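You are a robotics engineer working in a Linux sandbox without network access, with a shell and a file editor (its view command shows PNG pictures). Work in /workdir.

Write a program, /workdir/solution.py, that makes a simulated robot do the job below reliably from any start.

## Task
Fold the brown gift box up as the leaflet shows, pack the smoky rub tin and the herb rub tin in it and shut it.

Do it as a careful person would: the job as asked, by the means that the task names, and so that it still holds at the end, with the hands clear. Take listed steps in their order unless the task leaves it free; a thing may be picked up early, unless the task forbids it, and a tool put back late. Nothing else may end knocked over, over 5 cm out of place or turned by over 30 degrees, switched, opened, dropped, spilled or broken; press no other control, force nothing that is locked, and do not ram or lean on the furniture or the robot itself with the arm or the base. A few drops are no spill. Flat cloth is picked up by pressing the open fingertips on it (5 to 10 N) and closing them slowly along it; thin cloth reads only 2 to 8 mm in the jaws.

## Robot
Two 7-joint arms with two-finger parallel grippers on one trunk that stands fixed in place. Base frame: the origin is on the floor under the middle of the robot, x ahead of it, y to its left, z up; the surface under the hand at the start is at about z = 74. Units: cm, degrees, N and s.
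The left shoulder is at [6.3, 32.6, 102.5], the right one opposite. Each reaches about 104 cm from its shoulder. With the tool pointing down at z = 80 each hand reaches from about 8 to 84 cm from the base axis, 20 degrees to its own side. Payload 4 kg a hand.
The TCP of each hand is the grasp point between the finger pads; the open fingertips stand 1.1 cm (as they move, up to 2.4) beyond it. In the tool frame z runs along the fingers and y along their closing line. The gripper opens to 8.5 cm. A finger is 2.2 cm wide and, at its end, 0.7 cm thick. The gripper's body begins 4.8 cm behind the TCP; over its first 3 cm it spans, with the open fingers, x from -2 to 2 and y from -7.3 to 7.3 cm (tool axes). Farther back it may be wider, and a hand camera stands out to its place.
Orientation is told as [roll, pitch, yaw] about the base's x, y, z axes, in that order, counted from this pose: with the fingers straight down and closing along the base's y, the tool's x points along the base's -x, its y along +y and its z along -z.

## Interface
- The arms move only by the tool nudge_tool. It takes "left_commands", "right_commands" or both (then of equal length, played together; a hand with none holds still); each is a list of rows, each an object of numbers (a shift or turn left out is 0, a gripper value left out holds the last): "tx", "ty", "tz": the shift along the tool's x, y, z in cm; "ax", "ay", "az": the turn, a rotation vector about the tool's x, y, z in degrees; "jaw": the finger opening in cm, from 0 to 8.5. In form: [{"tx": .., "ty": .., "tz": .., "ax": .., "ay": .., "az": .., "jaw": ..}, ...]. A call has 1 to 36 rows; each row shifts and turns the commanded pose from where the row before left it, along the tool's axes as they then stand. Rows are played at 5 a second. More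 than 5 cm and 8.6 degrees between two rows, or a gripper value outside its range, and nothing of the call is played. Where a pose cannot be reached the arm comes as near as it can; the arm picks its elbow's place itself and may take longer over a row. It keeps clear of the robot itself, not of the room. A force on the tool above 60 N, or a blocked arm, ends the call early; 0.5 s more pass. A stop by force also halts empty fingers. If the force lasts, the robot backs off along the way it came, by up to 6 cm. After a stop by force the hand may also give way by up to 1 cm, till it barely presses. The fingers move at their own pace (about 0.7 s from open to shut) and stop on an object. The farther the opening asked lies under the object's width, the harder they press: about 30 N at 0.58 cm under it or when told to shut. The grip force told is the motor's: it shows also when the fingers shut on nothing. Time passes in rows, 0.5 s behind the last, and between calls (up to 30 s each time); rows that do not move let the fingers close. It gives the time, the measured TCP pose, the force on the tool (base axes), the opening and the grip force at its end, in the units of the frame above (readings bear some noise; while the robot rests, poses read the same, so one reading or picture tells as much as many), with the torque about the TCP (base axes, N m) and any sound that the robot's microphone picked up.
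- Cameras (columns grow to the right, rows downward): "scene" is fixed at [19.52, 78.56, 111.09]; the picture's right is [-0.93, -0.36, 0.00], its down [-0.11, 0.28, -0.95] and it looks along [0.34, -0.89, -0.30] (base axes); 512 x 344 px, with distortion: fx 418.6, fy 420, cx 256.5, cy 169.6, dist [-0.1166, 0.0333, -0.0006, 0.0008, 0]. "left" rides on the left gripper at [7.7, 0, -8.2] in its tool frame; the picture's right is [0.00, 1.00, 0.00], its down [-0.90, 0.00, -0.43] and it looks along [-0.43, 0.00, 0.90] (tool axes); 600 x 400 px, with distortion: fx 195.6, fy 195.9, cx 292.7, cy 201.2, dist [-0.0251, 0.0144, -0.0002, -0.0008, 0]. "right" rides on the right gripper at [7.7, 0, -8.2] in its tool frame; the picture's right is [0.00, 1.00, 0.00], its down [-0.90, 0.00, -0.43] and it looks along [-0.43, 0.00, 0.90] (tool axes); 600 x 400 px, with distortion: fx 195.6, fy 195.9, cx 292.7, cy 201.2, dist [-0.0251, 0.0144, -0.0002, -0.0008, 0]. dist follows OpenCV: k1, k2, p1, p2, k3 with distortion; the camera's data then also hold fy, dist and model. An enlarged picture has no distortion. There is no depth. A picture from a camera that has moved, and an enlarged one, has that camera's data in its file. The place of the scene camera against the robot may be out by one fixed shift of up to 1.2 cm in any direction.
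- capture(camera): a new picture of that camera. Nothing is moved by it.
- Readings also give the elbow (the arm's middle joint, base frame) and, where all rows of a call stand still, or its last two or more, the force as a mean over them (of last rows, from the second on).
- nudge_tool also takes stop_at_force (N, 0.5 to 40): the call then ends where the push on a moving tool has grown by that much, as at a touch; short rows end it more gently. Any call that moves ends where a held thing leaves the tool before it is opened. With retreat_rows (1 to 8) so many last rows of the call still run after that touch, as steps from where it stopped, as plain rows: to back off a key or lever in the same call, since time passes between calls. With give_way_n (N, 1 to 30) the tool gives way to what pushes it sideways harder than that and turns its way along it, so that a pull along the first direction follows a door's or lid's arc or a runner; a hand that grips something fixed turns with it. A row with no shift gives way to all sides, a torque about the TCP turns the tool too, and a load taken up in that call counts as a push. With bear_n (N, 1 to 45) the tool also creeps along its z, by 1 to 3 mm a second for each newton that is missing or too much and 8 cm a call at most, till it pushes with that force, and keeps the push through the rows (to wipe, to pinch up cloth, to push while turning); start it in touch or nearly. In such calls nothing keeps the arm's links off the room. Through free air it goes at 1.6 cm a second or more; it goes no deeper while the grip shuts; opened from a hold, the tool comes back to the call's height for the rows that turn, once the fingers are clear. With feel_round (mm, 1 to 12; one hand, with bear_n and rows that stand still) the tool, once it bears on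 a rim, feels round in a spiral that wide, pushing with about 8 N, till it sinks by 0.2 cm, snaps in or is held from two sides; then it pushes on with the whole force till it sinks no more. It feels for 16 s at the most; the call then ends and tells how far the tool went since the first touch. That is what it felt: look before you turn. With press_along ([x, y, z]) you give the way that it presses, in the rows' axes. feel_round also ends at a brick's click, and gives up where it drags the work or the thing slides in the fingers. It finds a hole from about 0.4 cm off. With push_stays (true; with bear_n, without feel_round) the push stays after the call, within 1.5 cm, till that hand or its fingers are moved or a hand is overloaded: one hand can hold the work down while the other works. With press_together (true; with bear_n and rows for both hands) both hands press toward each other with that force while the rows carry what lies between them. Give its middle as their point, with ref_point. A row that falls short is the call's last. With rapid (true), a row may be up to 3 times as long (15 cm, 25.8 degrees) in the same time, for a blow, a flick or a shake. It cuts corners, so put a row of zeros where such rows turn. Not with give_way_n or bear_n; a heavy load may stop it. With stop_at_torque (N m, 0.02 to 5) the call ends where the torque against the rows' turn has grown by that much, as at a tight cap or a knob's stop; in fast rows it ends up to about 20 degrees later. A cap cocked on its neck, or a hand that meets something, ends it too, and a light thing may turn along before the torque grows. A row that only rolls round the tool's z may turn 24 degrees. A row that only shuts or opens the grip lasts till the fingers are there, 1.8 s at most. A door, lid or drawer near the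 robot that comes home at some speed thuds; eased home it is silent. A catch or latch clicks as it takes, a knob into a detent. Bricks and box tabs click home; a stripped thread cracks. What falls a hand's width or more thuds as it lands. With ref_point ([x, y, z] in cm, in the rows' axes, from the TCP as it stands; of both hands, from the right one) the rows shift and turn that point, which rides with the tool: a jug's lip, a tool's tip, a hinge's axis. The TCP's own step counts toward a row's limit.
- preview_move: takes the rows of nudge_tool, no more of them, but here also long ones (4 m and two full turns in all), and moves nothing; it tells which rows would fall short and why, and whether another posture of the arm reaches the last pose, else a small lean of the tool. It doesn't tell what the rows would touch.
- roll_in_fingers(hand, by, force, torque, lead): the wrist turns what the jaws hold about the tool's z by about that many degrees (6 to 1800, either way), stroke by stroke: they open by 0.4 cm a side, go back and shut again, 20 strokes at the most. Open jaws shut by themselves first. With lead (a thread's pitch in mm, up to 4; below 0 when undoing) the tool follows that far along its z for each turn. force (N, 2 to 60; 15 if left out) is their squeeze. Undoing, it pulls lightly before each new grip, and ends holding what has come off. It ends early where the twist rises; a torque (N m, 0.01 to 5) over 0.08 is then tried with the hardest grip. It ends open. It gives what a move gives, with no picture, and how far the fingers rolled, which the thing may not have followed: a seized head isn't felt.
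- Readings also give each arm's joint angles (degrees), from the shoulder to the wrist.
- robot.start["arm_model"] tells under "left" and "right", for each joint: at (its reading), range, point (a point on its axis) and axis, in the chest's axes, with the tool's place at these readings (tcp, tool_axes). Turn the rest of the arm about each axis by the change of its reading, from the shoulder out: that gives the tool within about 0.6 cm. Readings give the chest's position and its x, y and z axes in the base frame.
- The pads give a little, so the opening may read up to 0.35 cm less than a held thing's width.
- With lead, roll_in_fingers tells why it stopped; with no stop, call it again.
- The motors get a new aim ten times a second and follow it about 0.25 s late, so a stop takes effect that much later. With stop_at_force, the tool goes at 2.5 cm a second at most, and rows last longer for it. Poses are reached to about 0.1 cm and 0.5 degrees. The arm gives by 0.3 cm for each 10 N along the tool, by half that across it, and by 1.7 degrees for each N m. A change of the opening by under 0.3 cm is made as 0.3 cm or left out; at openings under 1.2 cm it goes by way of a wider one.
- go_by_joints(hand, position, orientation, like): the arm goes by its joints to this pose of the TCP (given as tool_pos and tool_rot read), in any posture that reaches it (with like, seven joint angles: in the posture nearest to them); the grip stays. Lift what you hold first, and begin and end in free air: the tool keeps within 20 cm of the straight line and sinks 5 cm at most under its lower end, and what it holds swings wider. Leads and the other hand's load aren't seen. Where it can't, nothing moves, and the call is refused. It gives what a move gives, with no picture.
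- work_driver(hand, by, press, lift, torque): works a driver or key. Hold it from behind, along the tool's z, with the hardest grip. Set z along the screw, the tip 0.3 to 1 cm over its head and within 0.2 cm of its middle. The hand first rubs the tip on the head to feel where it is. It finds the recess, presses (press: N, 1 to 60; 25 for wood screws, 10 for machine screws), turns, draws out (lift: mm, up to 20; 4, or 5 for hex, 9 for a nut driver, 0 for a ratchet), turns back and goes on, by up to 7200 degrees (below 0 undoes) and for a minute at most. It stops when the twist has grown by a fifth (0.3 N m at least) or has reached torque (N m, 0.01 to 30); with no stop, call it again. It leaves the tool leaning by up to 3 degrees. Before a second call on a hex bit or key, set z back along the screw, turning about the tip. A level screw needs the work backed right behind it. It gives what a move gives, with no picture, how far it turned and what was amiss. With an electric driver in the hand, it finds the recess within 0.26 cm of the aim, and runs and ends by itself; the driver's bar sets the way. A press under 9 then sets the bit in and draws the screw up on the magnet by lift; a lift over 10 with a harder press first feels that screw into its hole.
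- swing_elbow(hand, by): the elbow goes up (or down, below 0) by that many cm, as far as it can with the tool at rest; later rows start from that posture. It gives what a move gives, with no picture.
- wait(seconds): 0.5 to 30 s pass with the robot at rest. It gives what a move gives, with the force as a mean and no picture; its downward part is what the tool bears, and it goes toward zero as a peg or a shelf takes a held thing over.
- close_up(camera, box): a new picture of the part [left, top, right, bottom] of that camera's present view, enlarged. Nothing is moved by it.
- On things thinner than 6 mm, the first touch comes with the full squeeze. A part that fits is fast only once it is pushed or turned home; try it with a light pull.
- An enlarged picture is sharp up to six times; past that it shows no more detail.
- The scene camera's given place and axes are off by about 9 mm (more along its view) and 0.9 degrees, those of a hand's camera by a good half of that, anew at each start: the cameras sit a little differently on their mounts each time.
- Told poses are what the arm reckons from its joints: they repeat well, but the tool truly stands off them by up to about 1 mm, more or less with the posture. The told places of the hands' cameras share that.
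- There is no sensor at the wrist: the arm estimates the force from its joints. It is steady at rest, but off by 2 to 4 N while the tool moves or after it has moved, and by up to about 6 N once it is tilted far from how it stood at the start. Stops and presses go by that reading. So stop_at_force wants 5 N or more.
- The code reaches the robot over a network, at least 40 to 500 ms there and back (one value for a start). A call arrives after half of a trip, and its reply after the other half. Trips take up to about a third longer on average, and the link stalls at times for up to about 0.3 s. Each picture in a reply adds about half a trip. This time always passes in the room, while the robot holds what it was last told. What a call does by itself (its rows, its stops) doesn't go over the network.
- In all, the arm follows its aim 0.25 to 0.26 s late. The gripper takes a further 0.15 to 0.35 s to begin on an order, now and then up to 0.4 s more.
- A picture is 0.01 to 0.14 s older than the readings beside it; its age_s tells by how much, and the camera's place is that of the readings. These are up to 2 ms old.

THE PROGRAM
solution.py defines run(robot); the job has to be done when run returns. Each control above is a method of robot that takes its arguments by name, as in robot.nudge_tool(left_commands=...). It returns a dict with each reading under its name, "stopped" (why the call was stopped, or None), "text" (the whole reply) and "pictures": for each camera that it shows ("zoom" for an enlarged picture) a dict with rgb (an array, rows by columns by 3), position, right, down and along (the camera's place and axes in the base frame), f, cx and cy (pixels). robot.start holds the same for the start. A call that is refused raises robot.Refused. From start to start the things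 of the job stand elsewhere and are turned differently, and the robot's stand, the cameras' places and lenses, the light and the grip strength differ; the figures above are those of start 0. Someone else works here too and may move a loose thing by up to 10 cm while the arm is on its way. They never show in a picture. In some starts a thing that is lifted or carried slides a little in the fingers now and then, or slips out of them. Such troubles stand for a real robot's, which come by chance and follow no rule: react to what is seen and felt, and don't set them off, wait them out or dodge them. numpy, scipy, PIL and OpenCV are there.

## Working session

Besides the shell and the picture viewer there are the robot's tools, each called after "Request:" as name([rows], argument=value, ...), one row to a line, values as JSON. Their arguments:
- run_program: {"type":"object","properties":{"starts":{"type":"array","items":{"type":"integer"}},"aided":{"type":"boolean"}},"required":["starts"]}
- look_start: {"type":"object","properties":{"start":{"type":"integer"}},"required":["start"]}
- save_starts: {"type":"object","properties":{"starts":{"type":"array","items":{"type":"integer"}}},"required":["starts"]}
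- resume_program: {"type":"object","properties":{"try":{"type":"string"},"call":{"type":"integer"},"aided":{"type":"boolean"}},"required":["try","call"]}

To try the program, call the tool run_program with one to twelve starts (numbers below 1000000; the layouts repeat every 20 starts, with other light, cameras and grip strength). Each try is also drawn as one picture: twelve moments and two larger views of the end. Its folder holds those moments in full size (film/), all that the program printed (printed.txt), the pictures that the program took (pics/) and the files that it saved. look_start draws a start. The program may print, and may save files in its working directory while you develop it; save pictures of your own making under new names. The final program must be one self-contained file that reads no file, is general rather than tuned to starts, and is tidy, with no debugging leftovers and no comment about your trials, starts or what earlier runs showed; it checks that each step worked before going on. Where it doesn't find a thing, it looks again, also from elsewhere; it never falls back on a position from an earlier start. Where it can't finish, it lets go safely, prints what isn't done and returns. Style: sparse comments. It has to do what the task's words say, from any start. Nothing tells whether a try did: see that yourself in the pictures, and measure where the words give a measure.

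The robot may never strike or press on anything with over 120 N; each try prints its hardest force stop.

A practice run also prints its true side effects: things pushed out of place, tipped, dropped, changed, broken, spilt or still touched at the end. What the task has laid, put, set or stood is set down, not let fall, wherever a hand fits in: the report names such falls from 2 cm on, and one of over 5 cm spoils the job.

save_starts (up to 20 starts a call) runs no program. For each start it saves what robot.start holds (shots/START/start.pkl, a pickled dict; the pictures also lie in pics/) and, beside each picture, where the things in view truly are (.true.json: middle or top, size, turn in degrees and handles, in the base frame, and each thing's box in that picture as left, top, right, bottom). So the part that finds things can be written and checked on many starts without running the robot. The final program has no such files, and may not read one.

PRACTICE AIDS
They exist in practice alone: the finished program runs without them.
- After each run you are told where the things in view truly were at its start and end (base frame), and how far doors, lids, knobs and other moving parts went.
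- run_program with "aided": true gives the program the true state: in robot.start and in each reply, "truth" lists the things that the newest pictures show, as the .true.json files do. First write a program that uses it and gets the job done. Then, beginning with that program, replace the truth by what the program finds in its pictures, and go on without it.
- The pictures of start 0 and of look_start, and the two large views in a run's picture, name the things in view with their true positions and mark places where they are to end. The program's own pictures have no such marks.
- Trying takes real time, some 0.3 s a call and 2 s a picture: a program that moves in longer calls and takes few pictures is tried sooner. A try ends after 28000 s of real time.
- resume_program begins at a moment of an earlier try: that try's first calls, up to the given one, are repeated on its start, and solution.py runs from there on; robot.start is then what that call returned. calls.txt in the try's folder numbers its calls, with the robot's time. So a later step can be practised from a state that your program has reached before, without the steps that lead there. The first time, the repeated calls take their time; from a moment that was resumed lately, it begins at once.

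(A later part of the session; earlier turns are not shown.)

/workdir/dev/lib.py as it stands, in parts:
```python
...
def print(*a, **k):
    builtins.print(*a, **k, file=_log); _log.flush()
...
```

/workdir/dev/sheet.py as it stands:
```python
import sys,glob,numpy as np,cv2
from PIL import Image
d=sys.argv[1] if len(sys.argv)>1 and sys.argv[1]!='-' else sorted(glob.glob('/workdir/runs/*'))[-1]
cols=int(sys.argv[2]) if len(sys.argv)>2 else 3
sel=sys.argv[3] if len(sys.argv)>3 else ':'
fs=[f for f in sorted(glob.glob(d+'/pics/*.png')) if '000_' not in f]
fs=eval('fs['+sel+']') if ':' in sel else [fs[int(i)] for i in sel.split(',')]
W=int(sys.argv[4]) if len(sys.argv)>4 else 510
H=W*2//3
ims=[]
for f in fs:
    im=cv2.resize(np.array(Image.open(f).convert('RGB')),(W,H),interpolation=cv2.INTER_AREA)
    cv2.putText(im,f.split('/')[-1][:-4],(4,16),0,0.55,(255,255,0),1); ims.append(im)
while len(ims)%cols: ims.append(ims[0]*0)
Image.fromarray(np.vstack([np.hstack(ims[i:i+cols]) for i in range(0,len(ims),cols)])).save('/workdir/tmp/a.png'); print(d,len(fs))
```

View /workdir/tmp/a.png

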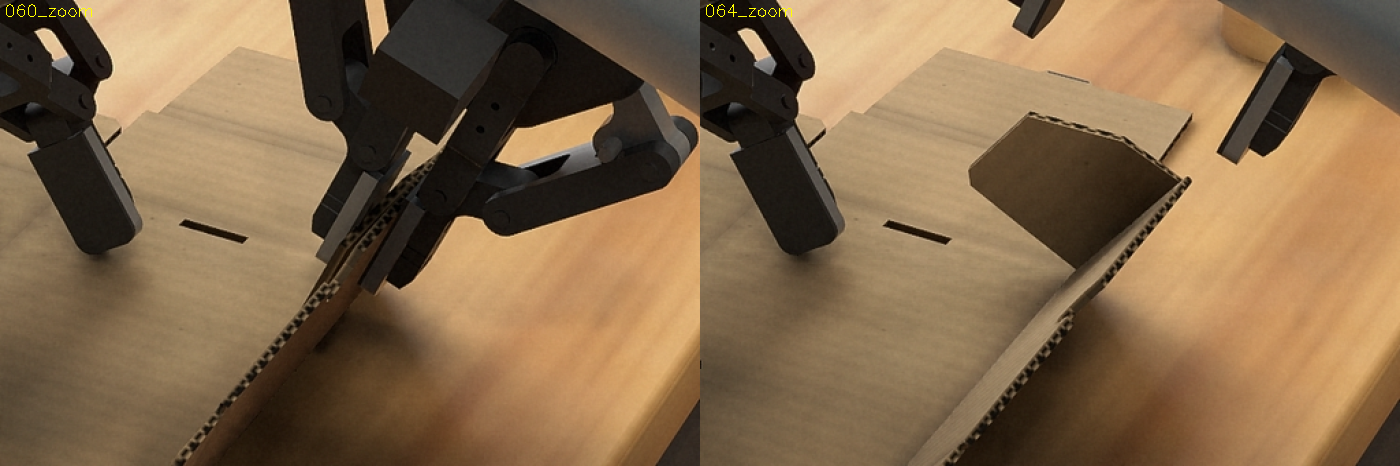

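```bash
cd /workdir; ls; cat dev/lib.py; cat dev/mk.sh dev/show.sh; ls dev runs
```

```text
dev
pics
runs
shots
solution.py
start0
tmp
import math, time
import numpy as np
from scipy.spatial.transform import Rotation as Rot, Slerp

R0 = np.diag([-1.0, 1.0, -1.0])
SIDES = ('left', 'right')
def unit(v):
    v = np.asarray(v, float); return v / np.linalg.norm(v)
def rz(a): return Rot.from_euler('z', a, degrees=True).as_matrix()
def rv(axis, a): return Rot.from_rotvec(unit(axis) * a, degrees=True).as_matrix()
def frame(z, y):
    z = unit(z); y = np.asarray(y, float); y = unit(y - z * (y @ z))
    return np.column_stack([np.cross(y, z), y, z])
def tip_out(jaw):
    return float(np.interp(jaw, [0, 2, 4, 6, 7.5, 8.5], [2.4, 2.4, 2.25, 1.9, 1.5, 1.1]))

class Bot:
    def __init__(s, robot):
        s.r = robot; s.last = robot.start; s.n = 0
        s.cmd = {h: s.meas(h) for h in SIDES}
        s.jaw = {h: s.last[h + '_grip_width'] for h in SIDES}
        s.truth = {}
        s.take(robot.start)
    def take(s, rep):
        if 'left_tool_pos' in rep: s.last = rep
        for t in rep.get('truth', []): s.truth[t['name'].replace('brown gift box ', '')] = t
        return rep
    def meas(s, h):
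        return (np.array(s.last[h + '_tool_pos'], float),
                Rot.from_euler('xyz', s.last[h + '_tool_rot'], degrees=True).as_matrix() @ R0)
    def force(s, h): return np.array(s.last[h + '_ft_force'])
    def rows(s, h, poses, start=None):
        p, R = start or s.cmd[h]; out = []
        for q in poses:
            d = R.T @ (q[0] - p); a = Rot.from_matrix(R.T @ q[1]).as_rotvec(degrees=True)
            row = dict(tx=d[0], ty=d[1], tz=d[2], ax=a[0], ay=a[1], az=a[2])
            if len(q) > 2 and q[2] is not None: row['jaw'] = q[2]
            out.append({k: round(float(v), 4) for k, v in row.items()}); p, R = q[0], q[1]
        return out
    def play(s, left=None, right=None, **kw):
        P = {h: list(v) for h, v in (('left', left), ('right', right)) if v}
        n = max(len(v) for v in P.values())
        for h in P: P[h] += [P[h][-1]] * (n - len(P[h]))
        for i in range(0, n, 36):
            args = {h + '_commands': s.rows(h, P[h][i:i + 36]) for h in P}
            rep = s.take(s.r.nudge_tool(**args, **kw)); s.n += 1
            for h in P:
                q = P[h][i:i + 36][-1]
                s.cmd[h] = (q[0], q[1])
            if rep['stopped']:
                print('STOPPED', rep['stopped'][:70])
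                for h in SIDES: s.cmd[h] = s.meas(h)
                break
        return rep
    def line(s, a, b, step=3.0, turn=7.0, n=None, jaw=None):
        ang = Rot.from_matrix(a[1].T @ b[1]).as_rotvec()
        n = n or max(1, math.ceil(np.linalg.norm(b[0] - a[0]) / step), math.ceil(np.degrees(np.linalg.norm(ang)) / turn))
        return [(a[0] + (b[0] - a[0]) * i / n, a[1] @ Rot.from_rotvec(ang * i / n).as_matrix(), jaw) for i in range(1, n + 1)]
    def path(s, h, pts, step=3.0, turn=7.0, jaw=None):
        a = s.cmd[h]; out = []
        for b in pts:
            out += s.line(a, b, step, turn, jaw=b[2] if len(b) > 2 and b[2] is not None else jaw); a = b
        return out
    def go(s, h, *pts, step=3.0, turn=7.0, jaw=None, **kw):
        return s.play(**{h: s.path(h, pts, step, turn, jaw)}, **kw)
    def say(s, tag=''):
        L = s.last
        print(tag, 't', L['t'], *[f"{h[0]} {L[h+'_tool_pos']} {L[h+'_tool_rot']} F{L[h+'_ft_force']} w{L[h+'_grip_width']}" for h in SIDES], {k:v for k,v in L.items() if 'sound' in k or 'hear' in k} or '')
    def angles(s):
        ab = lambda n: ''.join(w[0] for w in n.split()).upper()
        b = s.truth['brown gift box']
        return ' '.join(f"{ab(n)}={t['now']:.0f}" for n, t in s.truth.items() if 'now' in t) + f" box{b['centre']} {b['yaw']} tilt{b['tilt']}"
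    def boxframe(s):
        b = s.truth['brown gift box']
        return np.array([b['centre'][0], b['centre'][1], 74.0]), rz(b['yaw'])
    def zoom(s, cam, p, half):
        c = s.r.start['pictures'].get(cam) or s.r.capture(camera=cam)['pictures'][cam]
        d = np.asarray(p) - c['position']; z = d @ c['along']
        u = c['cx'] + c['f'] * (d @ c['right']) / z; v = c['cy'] + c['f'] * (d @ c['down']) / z; k = c['f'] * half / z
        H, W = c['rgb'].shape[:2]
        return s.take(s.r.close_up(camera=cam, box=[max(0, u - k * 1.5), max(0, v - k), min(W, u + k * 1.5), min(H, v + k)]))

import sys, builtins
_log = open('log.txt', 'w')
def print(*a, **k):
    builtins.print(*a, **k, file=_log); _log.flush()
class Box:
    def __init__(s, c, B): s.c, s.B = np.array(c, float), B
    def pose(s, tip, z=(0, 0, -1), y=(1, 0, 0), jaw=0.0, off=(0, 0, 0)):
        """pose that puts the point `off` (tool axes, from the middle of the tips) at `tip`"""
        R = s.B @ frame(z, y)
        return (s.c + s.B @ np.array(tip, float) - R @ (np.array([0, 0, tip_out(jaw) - 0.04]) + off), R, jaw)
    def local(s, p): return s.B.T @ (np.asarray(p) - s.c)
def sd(a): return math.sin(math.radians(a))
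def cd(a): return math.cos(math.radians(a))
def ang(b, *names):
    A = {''.join(w[0] for w in n.split()).upper(): t['now'] for n, t in b.truth.items() if 'now' in t}
    t = b.truth['brown gift box']
    return ' '.join(f"{n}={A[n]:.0f}" for n in A if n in names or (not names and abs(A[n]) > 0.6)) + f" box{t['centre']} {t['yaw']} tilt{t['tilt']}"
def sayh(b, h, tag=''):
    L = b.last
    print(tag, 't', L['t'], h[0], L[h+'_tool_pos'], L[h+'_tool_rot'], 'F', L['left_ft_force'], L['right_ft_force'], ang(b), {k:v for k,v in L.items() if 'sound' in k or 'hear' in k} or '')
UP=np.array([0,0,1.])
def pinch_roll(b,h,X,o,u,L,squeeze=1.0,press=1.2,top=45,flip=1):
    o=np.array([o[0],o[1],0.]); u=np.array([u[0],u[1],0.]); j=L+0.7
    def P(a,jaw,dz=0):
        R=X.B@frame(-UP*cd(a)+u*sd(a),(-u*cd(a)-UP*sd(a))*flip)
        piv=X.c+X.B@(o+u*(L+0.35-j-0.75)+UP*(0.3+dz))
        return (piv-R@np.array([0,flip*(jaw/2+0.75),tip_out(jaw)-.04]),R,jaw)
    w=j-.35-squeeze
    b.go(h,P(-3,j,8),P(-3,j,1))
    b.play(**{h:b.path(h,[P(-3,j,-press)],step=.4)+[P(-3,j,-press)]+[P(-3,x,-press) for x in np.linspace(j,w,3)[1:]]+[P(-3,w,-press)]*3+[P(t,w,-press) for t in np.linspace(-3,top,13)[1:]]}); sayh(b,h,'rolled')
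    b.play(**{h:[P(top,j+1,-press)]*2}); b.go(h,P(top,j+1,3),P(0,j+1,9)); sayh(b,h,'off')
#!/bin/bash
cd /workdir; cat dev/lib.py "$@" > solution.py; python3 -c "import ast;ast.parse(open('solution.py').read())"
#!/bin/bash
cd /workdir; d=$(ls -d runs/* | tail -1); cat $d/log.txt | cut -c1-${W:-260}; tail -5 $d/printed.txt; python3 dev/sheet.py - "$@" 2>/dev/null; date
dev:
e1.py
e2.py
e3.py
e4.py
lib.py
mk.sh
sheet.py
show.sh

runs:
002_start0
003_start17
004_start17
005_start17
006_start17
007_start17
008_start17
009_start17
010_start17
011_start17
012_start17
013_start17
014_start17
015_start17
```

View /workdir/start0/pics/000_scene.png

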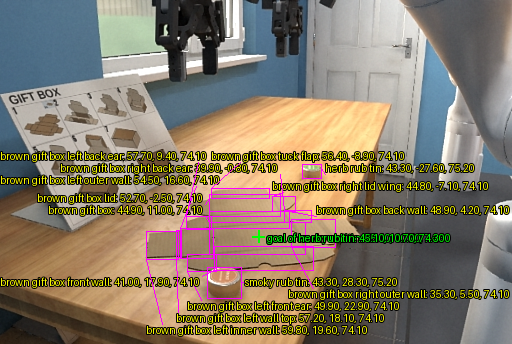

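```bash
cd /workdir; ls start0/pics pics shots/17 shots/17/pics runs/015_start17 runs/015_start17/* | head -100; cat runs/015_start17/log.txt; cat dev/e4.py; python3 - <<'E'
import pickle
s=pickle.load(open('shots/17/start.pkl','rb'))
print(s.keys()); import pprint; pprint.pprint(s['arm_model'])
E
python3 -c "
import json
d=json.load(open('shots/17/pics/000_scene.true.json'))
for t in (d if isinstance(d,list) else d.get('things',d)): print(t)
"
```

```text
runs/015_start17/calls.txt
runs/015_start17/film.png
runs/015_start17/log.txt
runs/015_start17/printed.txt
runs/015_start17/solution.py

pics:

runs/015_start17:
calls.txt
film
film.png
log.txt
pics
printed.txt
solution.py

runs/015_start17/film:
00_69s.png
01_77s.png
02_77s.png
03_83s.png
04_83s.png
05_89s.png
06_89s.png
07_89s.png
08_89s.png
09_94s.png
10_94s.png
11_94s.png

runs/015_start17/pics:
047_right.json
047_right.png
059_scene.json
059_scene.png
060_zoom.json
060_zoom.png
063_scene.json
063_scene.png
064_zoom.json
064_zoom.png

shots/17:
pics
start.pkl

shots/17/pics:
000_left.json
000_left.png
000_left.true.json
000_right.json
000_right.png
000_right.true.json
000_scene.json
000_scene.png
000_scene.true.json

start0/pics:
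000_left.json
000_left.png
000_right.json
000_right.png
000_scene.json
000_scene.png
FW=73 box[44.5, 4.7, 74.1] -89.0 tilt0 t 71.5 l [47.14, 4.83, 75.69] [0.1, 34.7, 0.8] F[-7.4, 4.0, 27.0] w8.56 r [35.82, 1.98, 78.87] [0.1, -40.1, 0.8] F[-1.4, 0.1, -0.5] w0.0 
ear t 77.0 r [32.86, -7.06, 76.48] [19.2, 0.2, -89.0] F [-6.9, 3.9, 26.8] [-3.6, -0.4, 1.3] FW=70 box[44.6, 4.7, 74.1] -89.0 tilt0 
a t 79.9 r [38.2, -2.22, 78.02] [19.9, 0.2, -89.1] F [-7.0, 3.6, 26.8] [-1.3, -0.4, 0.0] FW=72 RFE=129 box[44.6, 4.7, 74.1] -89.0 tilt0 
b t 81.5 r [38.17, -0.34, 78.27] [20.0, 0.2, -89.1] F [-6.7, 3.7, 26.9] [-0.2, -0.1, -0.5] FW=66 RFE=145 box[44.6, 4.7, 74.1] -89.0 tilt0 
2.5 t 83.1 r [38.84, -0.39, 78.72] [20.1, 0.2, -89.1] F [-6.8, 3.4, 26.8] [-2.0, -0.5, -1.3] FW=68 RFE=152 box[44.6, 4.7, 74.1] -89.0 tilt0 
2.52 0.9
1.6 t 84.6 r [38.37, -0.37, 78.68] [20.1, 0.2, -89.1] F [-6.7, 3.6, 26.7] [-2.2, 0.2, -1.0] FW=68 RFE=163 box[44.6, 4.7, 74.1] -89.0 tilt0 
1.64 0.4
1.0 t 86.2 r [38.2, -0.36, 78.57] [19.9, 0.0, -89.2] F [-6.7, 3.6, 26.9] [0.8, 1.4, -1.6] FW=70 RFE=172 box[44.6, 4.7, 74.1] -89.0 tilt0 
0.88 6.2
0.5 t 87.6 r [38.15, -0.41, 78.55] [20.5, 0.1, -89.2] F [-6.8, 3.4, 26.9] [4.2, 1.5, -1.7] FW=69 RFE=172 box[44.6, 4.7, 74.1] -89.0 tilt0 
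0.88 26.8
0 t 89.1 r [38.12, -0.43, 78.53] [20.7, 0.3, -89.4] F [-6.9, 3.2, 26.9] [6.5, 2.2, -0.6] FW=69 RFE=172 box[44.6, 4.7, 74.1] -89.0 tilt0 
0.88 26.7
free t 93.8 r [36.57, -0.46, 84.67] [20.0, 0.0, -89.0] F [-6.9, 3.4, 27.3] [-0.7, 0.0, -1.7] FW=54 RFE=101 box[44.5, 4.7, 74.1] -89.0 tilt0 
55.969709634780884
def run(robot):
    b = Bot(robot); t0=time.time()
    b.take(robot.capture(camera='right')); b.say(ang(b))
    b.cmd['left']=(b.cmd['left'][0]-[0,0,1.2],b.cmd['left'][1])
    X=Box(*b.boxframe()); th=70
    up=np.array([0,-cd(th),sd(th)]); n=np.array([0,sd(th),cd(th)]); ex=np.array([1.,0,0]); o=np.array([8,-5.15,.15])
    def E(a,c,h=2.2,jaw=7):   # pad of the inner finger at a along the wall, c in front of it
        return X.pose(o+ex*a+n*c+up*h,-up,n,jaw=jaw,off=(0,jaw/2,0))
    p,R=b.cmd['right']
    b.go('right',(p+[-4,0,0],R),(p+[-4,-6,8],R),E(3.6,-2.2,9,6),E(3.6,-2.2,2.2,6)); sayh(b,'right','ear')
    b.go('right',E(3.6,1.5,2.2,6),E(2,3.0,2.2,6),E(.5,3.2,2.2,6),E(-1.2,3.2,2.2,6),step=1); sayh(b,'right','a')
    b.go('right',E(-3,2.8,2.2,5),step=1); sayh(b,'right','b')
    for w in (2.5,1.6,1.0,.5,0):
        b.play(right=b.path('right',[E(-3,w-.15,2.2,w)],step=.5)+[E(-3,w-.15,2.2,w)]*3); sayh(b,'right',w); print(b.last['right_grip_width'],b.last['right_grasp_force'])
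    b.zoom('scene',X.c+X.B@[6,-6,3],7)
    b.play(right=[E(-3,0,2.2,3)]*2)
    b.go('right',E(-3,4,2.2,6),E(-3,4,9,6),step=1); sayh(b,'right','free')
    b.zoom('scene',X.c+X.B@[6,-6,3],7)
    print(time.time()-t0)
dict_keys(['stopped', 'text', 't', 'left_tool_pos', 'left_tool_rot', 'left_ft_force', 'left_moment', 'left_grip_width', 'left_grasp_force', 'left_joint angles', 'left_elbow', 'right_tool_pos', 'right_tool_rot', 'right_ft_force', 'right_moment', 'right_grip_width', 'right_grasp_force', 'right_joint angles', 'right_elbow', 'chest position', 'chest axes', 'pictures', 'arm_model'])
{'left': {'at': [-34.03, 22.59, -59.48, 84.96, 19.48, 83.42, 154.17],
          'axis': [[0.0, 0.0, -1.0],
                   [-0.5597, 0.8287, 0.0],
                   [0.3184, 0.215, 0.9233],
                   [0.3749, 0.866, -0.331],
                   [0.8953, -0.4308, -0.1132],
                   [0.4337, 0.9011, 0.0004],
                   [0.0014, -0.0003, -1.0]],
          'point': [[6.0, 33.0, -12.84],
                    [5.7, 33.45, 0.0],
                    [12.04, 38.5, 19.42],
                    [18.5, 42.47, 39.06],
                    [36.92, 32.94, 36.91],
                    [46.4, 28.36, 35.71],
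                    [46.41, 28.34, 18.97]],
          'range': [[-175.0, 175.0],
                    [-126.0, 126.0],
                    [-175.0, 175.0],
                    [2.0, 145.0],
                    [-175.0, 175.0],
                    [-117.0, 117.0],
                    [-175.0, 175.0]],
          'slides': [False, False, False, False, False, False, False],
          'tcp': [46.43, 28.33, 4.76],
          'tool_axes': [[-1.0, -0.0022, -0.0014],
                        [-0.0022, 1.0, -0.0003],
                        [0.0014, -0.0003, -1.0]]},
 'right': {'at': [-10.01, 32.87, -45.69, 85.11, 24.08, 72.12, 141.55],
           'axis': [[0.0, 0.0, 1.0],
                    [0.1738, 0.9848, 0.0],
                    [-0.5345, 0.0944, -0.8399],
                    [-0.4703, 0.7924, 0.3884],
                    [-0.7452, -0.5924, 0.3062],
                    [-0.6223, 0.7828, 0.0],
                    [-0.0007, -0.0006, 1.0]],
           'point': [[6.0, -33.0, -12.84],
                     [5.91, -33.53, 0.0],
                     [17.04, -36.14, 17.67],
                     [27.99, -37.62, 35.59],
                     [43.22, -24.77, 29.45],
                     [51.1, -18.48, 26.21],
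                     [51.11, -18.46, 9.46]],
           'range': [[-175.0, 175.0],
                     [-126.0, 126.0],
                     [-175.0, 175.0],
                     [2.0, 145.0],
                     [-175.0, 175.0],
                     [-117.0, 117.0],
                     [-175.0, 175.0]],
           'slides': [False, False, False, False, False, False, False],
           'tcp': [51.12, -18.45, -4.74],
           'tool_axes': [[-1.0, -0.0005, -0.0007],
                         [-0.0005, 1.0, 0.0006],
                         [0.0007, 0.0006, -1.0]]}}
{'name': 'brown gift box', 'centre': [43.9, 5.0, 74.1], 'size': [16.6, 10.3, 0.3], 'yaw': -88.0, 'tilt': 0, 'foot_top_z': [74.0, 74.3], 'box': [249, 190, 326, 243]}
{'name': 'smoky rub tin', 'centre': [46.5, 32.0, 75.2], 'size': [5.1, 5.1, 2.4], 'yaw': -59.0, 'tilt': 0, 'foot_top_z': [74.0, 76.4], 'box': [185, 264, 216, 295]}
{'name': 'brown gift box inside', 'top': [44.3, 5.0, 74.3], 'size': [12.2, 7.6], 'yaw': -88.0}
{'name': 'herb rub tin', 'centre': [39.4, -22.8, 75.2], 'size': [5.1, 5.1, 2.4], 'yaw': -53.0, 'tilt': 0, 'foot_top_z': [74.0, 76.4], 'box': [343, 157, 363, 174]}
{'name': 'brown gift box right inner wall', 'centre': [44.4, -12.2, 74.1], 'handles': [[44.5, -14.1, 74.1]], 'moves': 'turns', 'axis': [-1.0, -0.03, 0.0], 'pivot': [44.3, -9.5, 74.1], 'now': -0.0, 'shut_open': [90.0, 0.0], 'box': [296, 172, 339, 190]}
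{'name': 'brown gift box right wall top', 'centre': [44.3, -9.2, 74.1], 'moves': 'turns', 'axis': [-1.0, -0.03, 0.0], 'pivot': [44.3, -8.8, 74.1], 'now': -0.0, 'shut_open': [90.0, 0.0], 'box': [295, 180, 333, 191]}
{'name': 'brown gift box right back ear', 'centre': [51.9, -5.0, 74.1], 'handles': [[51.6, -6.7, 74.1]], 'moves': 'turns', 'axis': [-1.0, -0.03, 0.0], 'pivot': [52.1, -2.8, 74.1], 'now': 0.0, 'shut_open': [90.0, 0.0], 'box': [263, 179, 290, 191]}
{'name': 'brown gift box right outer wall', 'centre': [44.2, -6.1, 74.1], 'moves': 'turns', 'axis': [-1.0, -0.03, 0.0], 'pivot': [44.1, -3.3, 74.1], 'now': -0.0, 'shut_open': [90.0, 0.0], 'box': [284, 181, 334, 203]}
{'name': 'brown gift box right lid wing', 'centre': [59.8, -3.7, 74.1], 'handles': [[61.0, -5.5, 74.1]], 'moves': 'turns', 'axis': [-1.0, -0.03, 0.0], 'pivot': [59.6, -1.7, 74.1], 'now': 0.0, 'shut_open': [90.0, 0.0], 'box': [229, 171, 262, 187]}
{'name': 'brown gift box right front ear', 'centre': [36.4, -5.5, 74.1], 'handles': [[36.9, -7.2, 74.1]], 'moves': 'turns', 'axis': [-1.0, -0.03, 0.0], 'pivot': [36.1, -3.2, 74.1], 'now': -0.0, 'shut_open': [90.0, 0.0], 'box': [326, 195, 350, 209]}
{'name': 'brown gift box back wall', 'centre': [51.8, 5.2, 74.1], 'moves': 'turns', 'axis': [0.03, -1.0, 0.0], 'pivot': [49.0, 5.1, 74.1], 'now': -0.0, 'shut_open': [90.0, 0.0], 'box': [226, 185, 283, 226]}
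{'name': 'brown gift box left inner wall', 'centre': [43.3, 22.2, 74.1], 'handles': [[43.3, 24.1, 74.1]], 'moves': 'turns', 'axis': [1.0, 0.03, 0.0], 'pivot': [43.4, 19.5, 74.1], 'now': -0.0, 'shut_open': [90.0, 0.0], 'box': [219, 243, 278, 277]}
{'name': 'brown gift box left wall top', 'centre': [43.4, 19.2, 74.1], 'moves': 'turns', 'axis': [1.0, 0.03, 0.0], 'pivot': [43.4, 18.8, 74.1], 'now': -0.0, 'shut_open': [90.0, 0.0], 'box': [233, 242, 280, 260]}
{'name': 'brown gift box lid', 'centre': [59.5, 5.5, 74.1], 'moves': 'turns', 'axis': [0.03, -1.0, 0.0], 'pivot': [54.5, 5.3, 74.1], 'now': -0.0, 'shut_open': [90.0, 0.0], 'box': [190, 177, 261, 217]}
{'name': 'brown gift box left outer wall', 'centre': [43.5, 16.1, 74.1], 'moves': 'turns', 'axis': [1.0, 0.03, 0.0], 'pivot': [43.6, 13.3, 74.1], 'now': -0.0, 'shut_open': [90.0, 0.0], 'box': [233, 226, 295, 259]}
{'name': 'brown gift box left back ear', 'centre': [51.3, 15.5, 74.1], 'handles': [[50.9, 17.2, 74.1]], 'moves': 'turns', 'axis': [1.0, 0.03, 0.0], 'pivot': [51.6, 13.2, 74.1], 'now': 0.0, 'shut_open': [90.0, 0.0], 'box': [221, 218, 247, 237]}
```

```bash
cd /workdir; ls runs/002_start0/pics runs/012_start17/pics tmp; cat runs/015_start17/printed.txt; cat dev/sheet.py; cat tmp/rect.py
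```

```text
runs/002_start0/pics:
000_left.json
000_left.png
000_right.json
000_right.png
000_scene.json
000_scene.png
001_zoom.json
001_zoom.png
002_zoom.json
002_zoom.png
003_zoom.json
003_zoom.png
004_zoom.json
004_zoom.png
005_zoom.json
005_zoom.png
006_zoom.json
006_zoom.png
007_zoom.json
007_zoom.png

runs/012_start17/pics:
000_left.json
000_left.png
000_right.json
000_right.png
000_scene.json
000_scene.png
004_zoom.json
004_zoom.png
008_zoom.json
008_zoom.png
011_zoom.json
011_zoom.png
015_zoom.json
015_zoom.png
018_zoom.json
018_zoom.png

tmp:
a.png
all_left.png
all_right.png
all_scene.png
geo.py
rect.py
import sys,glob,numpy as np,cv2
from PIL import Image
d=sys.argv[1] if len(sys.argv)>1 and sys.argv[1]!='-' else sorted(glob.glob('/workdir/runs/*'))[-1]
cols=int(sys.argv[2]) if len(sys.argv)>2 else 3
sel=sys.argv[3] if len(sys.argv)>3 else ':'
fs=[f for f in sorted(glob.glob(d+'/pics/*.png')) if '000_' not in f]
fs=eval('fs['+sel+']') if ':' in sel else [fs[int(i)] for i in sel.split(',')]
W=int(sys.argv[4]) if len(sys.argv)>4 else 510
H=W*2//3
ims=[]
for f in fs:
    im=cv2.resize(np.array(Image.open(f).convert('RGB')),(W,H),interpolation=cv2.INTER_AREA)
    cv2.putText(im,f.split('/')[-1][:-4],(4,16),0,0.55,(255,255,0),1); ims.append(im)
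while len(ims)%cols: ims.append(ims[0]*0)
Image.fromarray(np.vstack([np.hstack(ims[i:i+cols]) for i in range(0,len(ims),cols)])).save('/workdir/tmp/a.png'); print(d,len(fs))
import sys,json,numpy as np,cv2
from PIL import Image
def rect(path,c,yaw,S=30,z=74.3,xr=(-22,22),yr=(-13,27)):
    J=json.load(open(path[:-4]+'.json')); im=np.array(Image.open(path).convert('RGB'))
    xs=np.arange(xr[0],xr[1],1/S); ys=np.arange(yr[1],yr[0],-1/S); X,Y=np.meshgrid(xs,ys)
    a=np.radians(yaw); P=np.stack([c[0]+X*np.cos(a)-Y*np.sin(a),c[1]+X*np.sin(a)+Y*np.cos(a),X*0+z],-1)-J['position']
    d=P@J['along']; u=P@J['right']/d; v=P@J['down']/d
    if 'dist' in J:
        k1,k2,p1,p2,k3=J['dist']; r=u*u+v*v; g=1+k1*r+k2*r*r
        u,v=u*g+2*p1*u*v+p2*(r+2*u*u),v*g+p1*(r+2*v*v)+2*p2*u*v
    return cv2.remap(im,(J['cx']+J['f']*u).astype('f4'),(J['cy']+J.get('fy',J['f'])*v).astype('f4'),cv2.INTER_CUBIC)
if __name__=='__main__':
    o=rect('runs/002_start0/pics/007_zoom.png',(44.9,11.0),-150)
    Image.fromarray(o).save('tmp/a.png')
```

View /workdir/runs/015_start17/film.png

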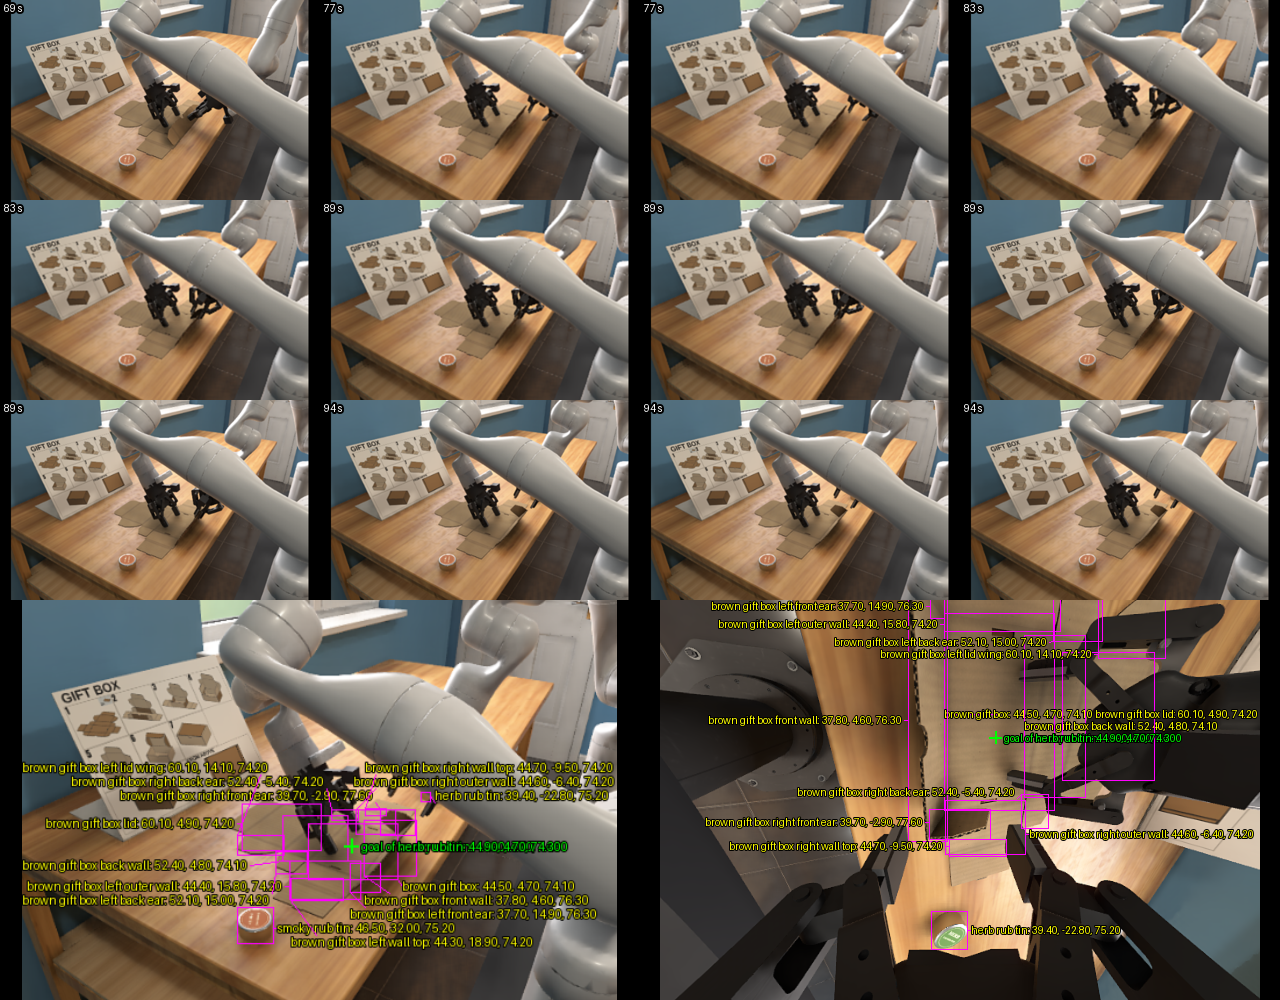

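```bash
cd /workdir; python3 dev/sheet.py runs/002_start0 3 ':' 520
```

```text
runs/002_start0 7
```

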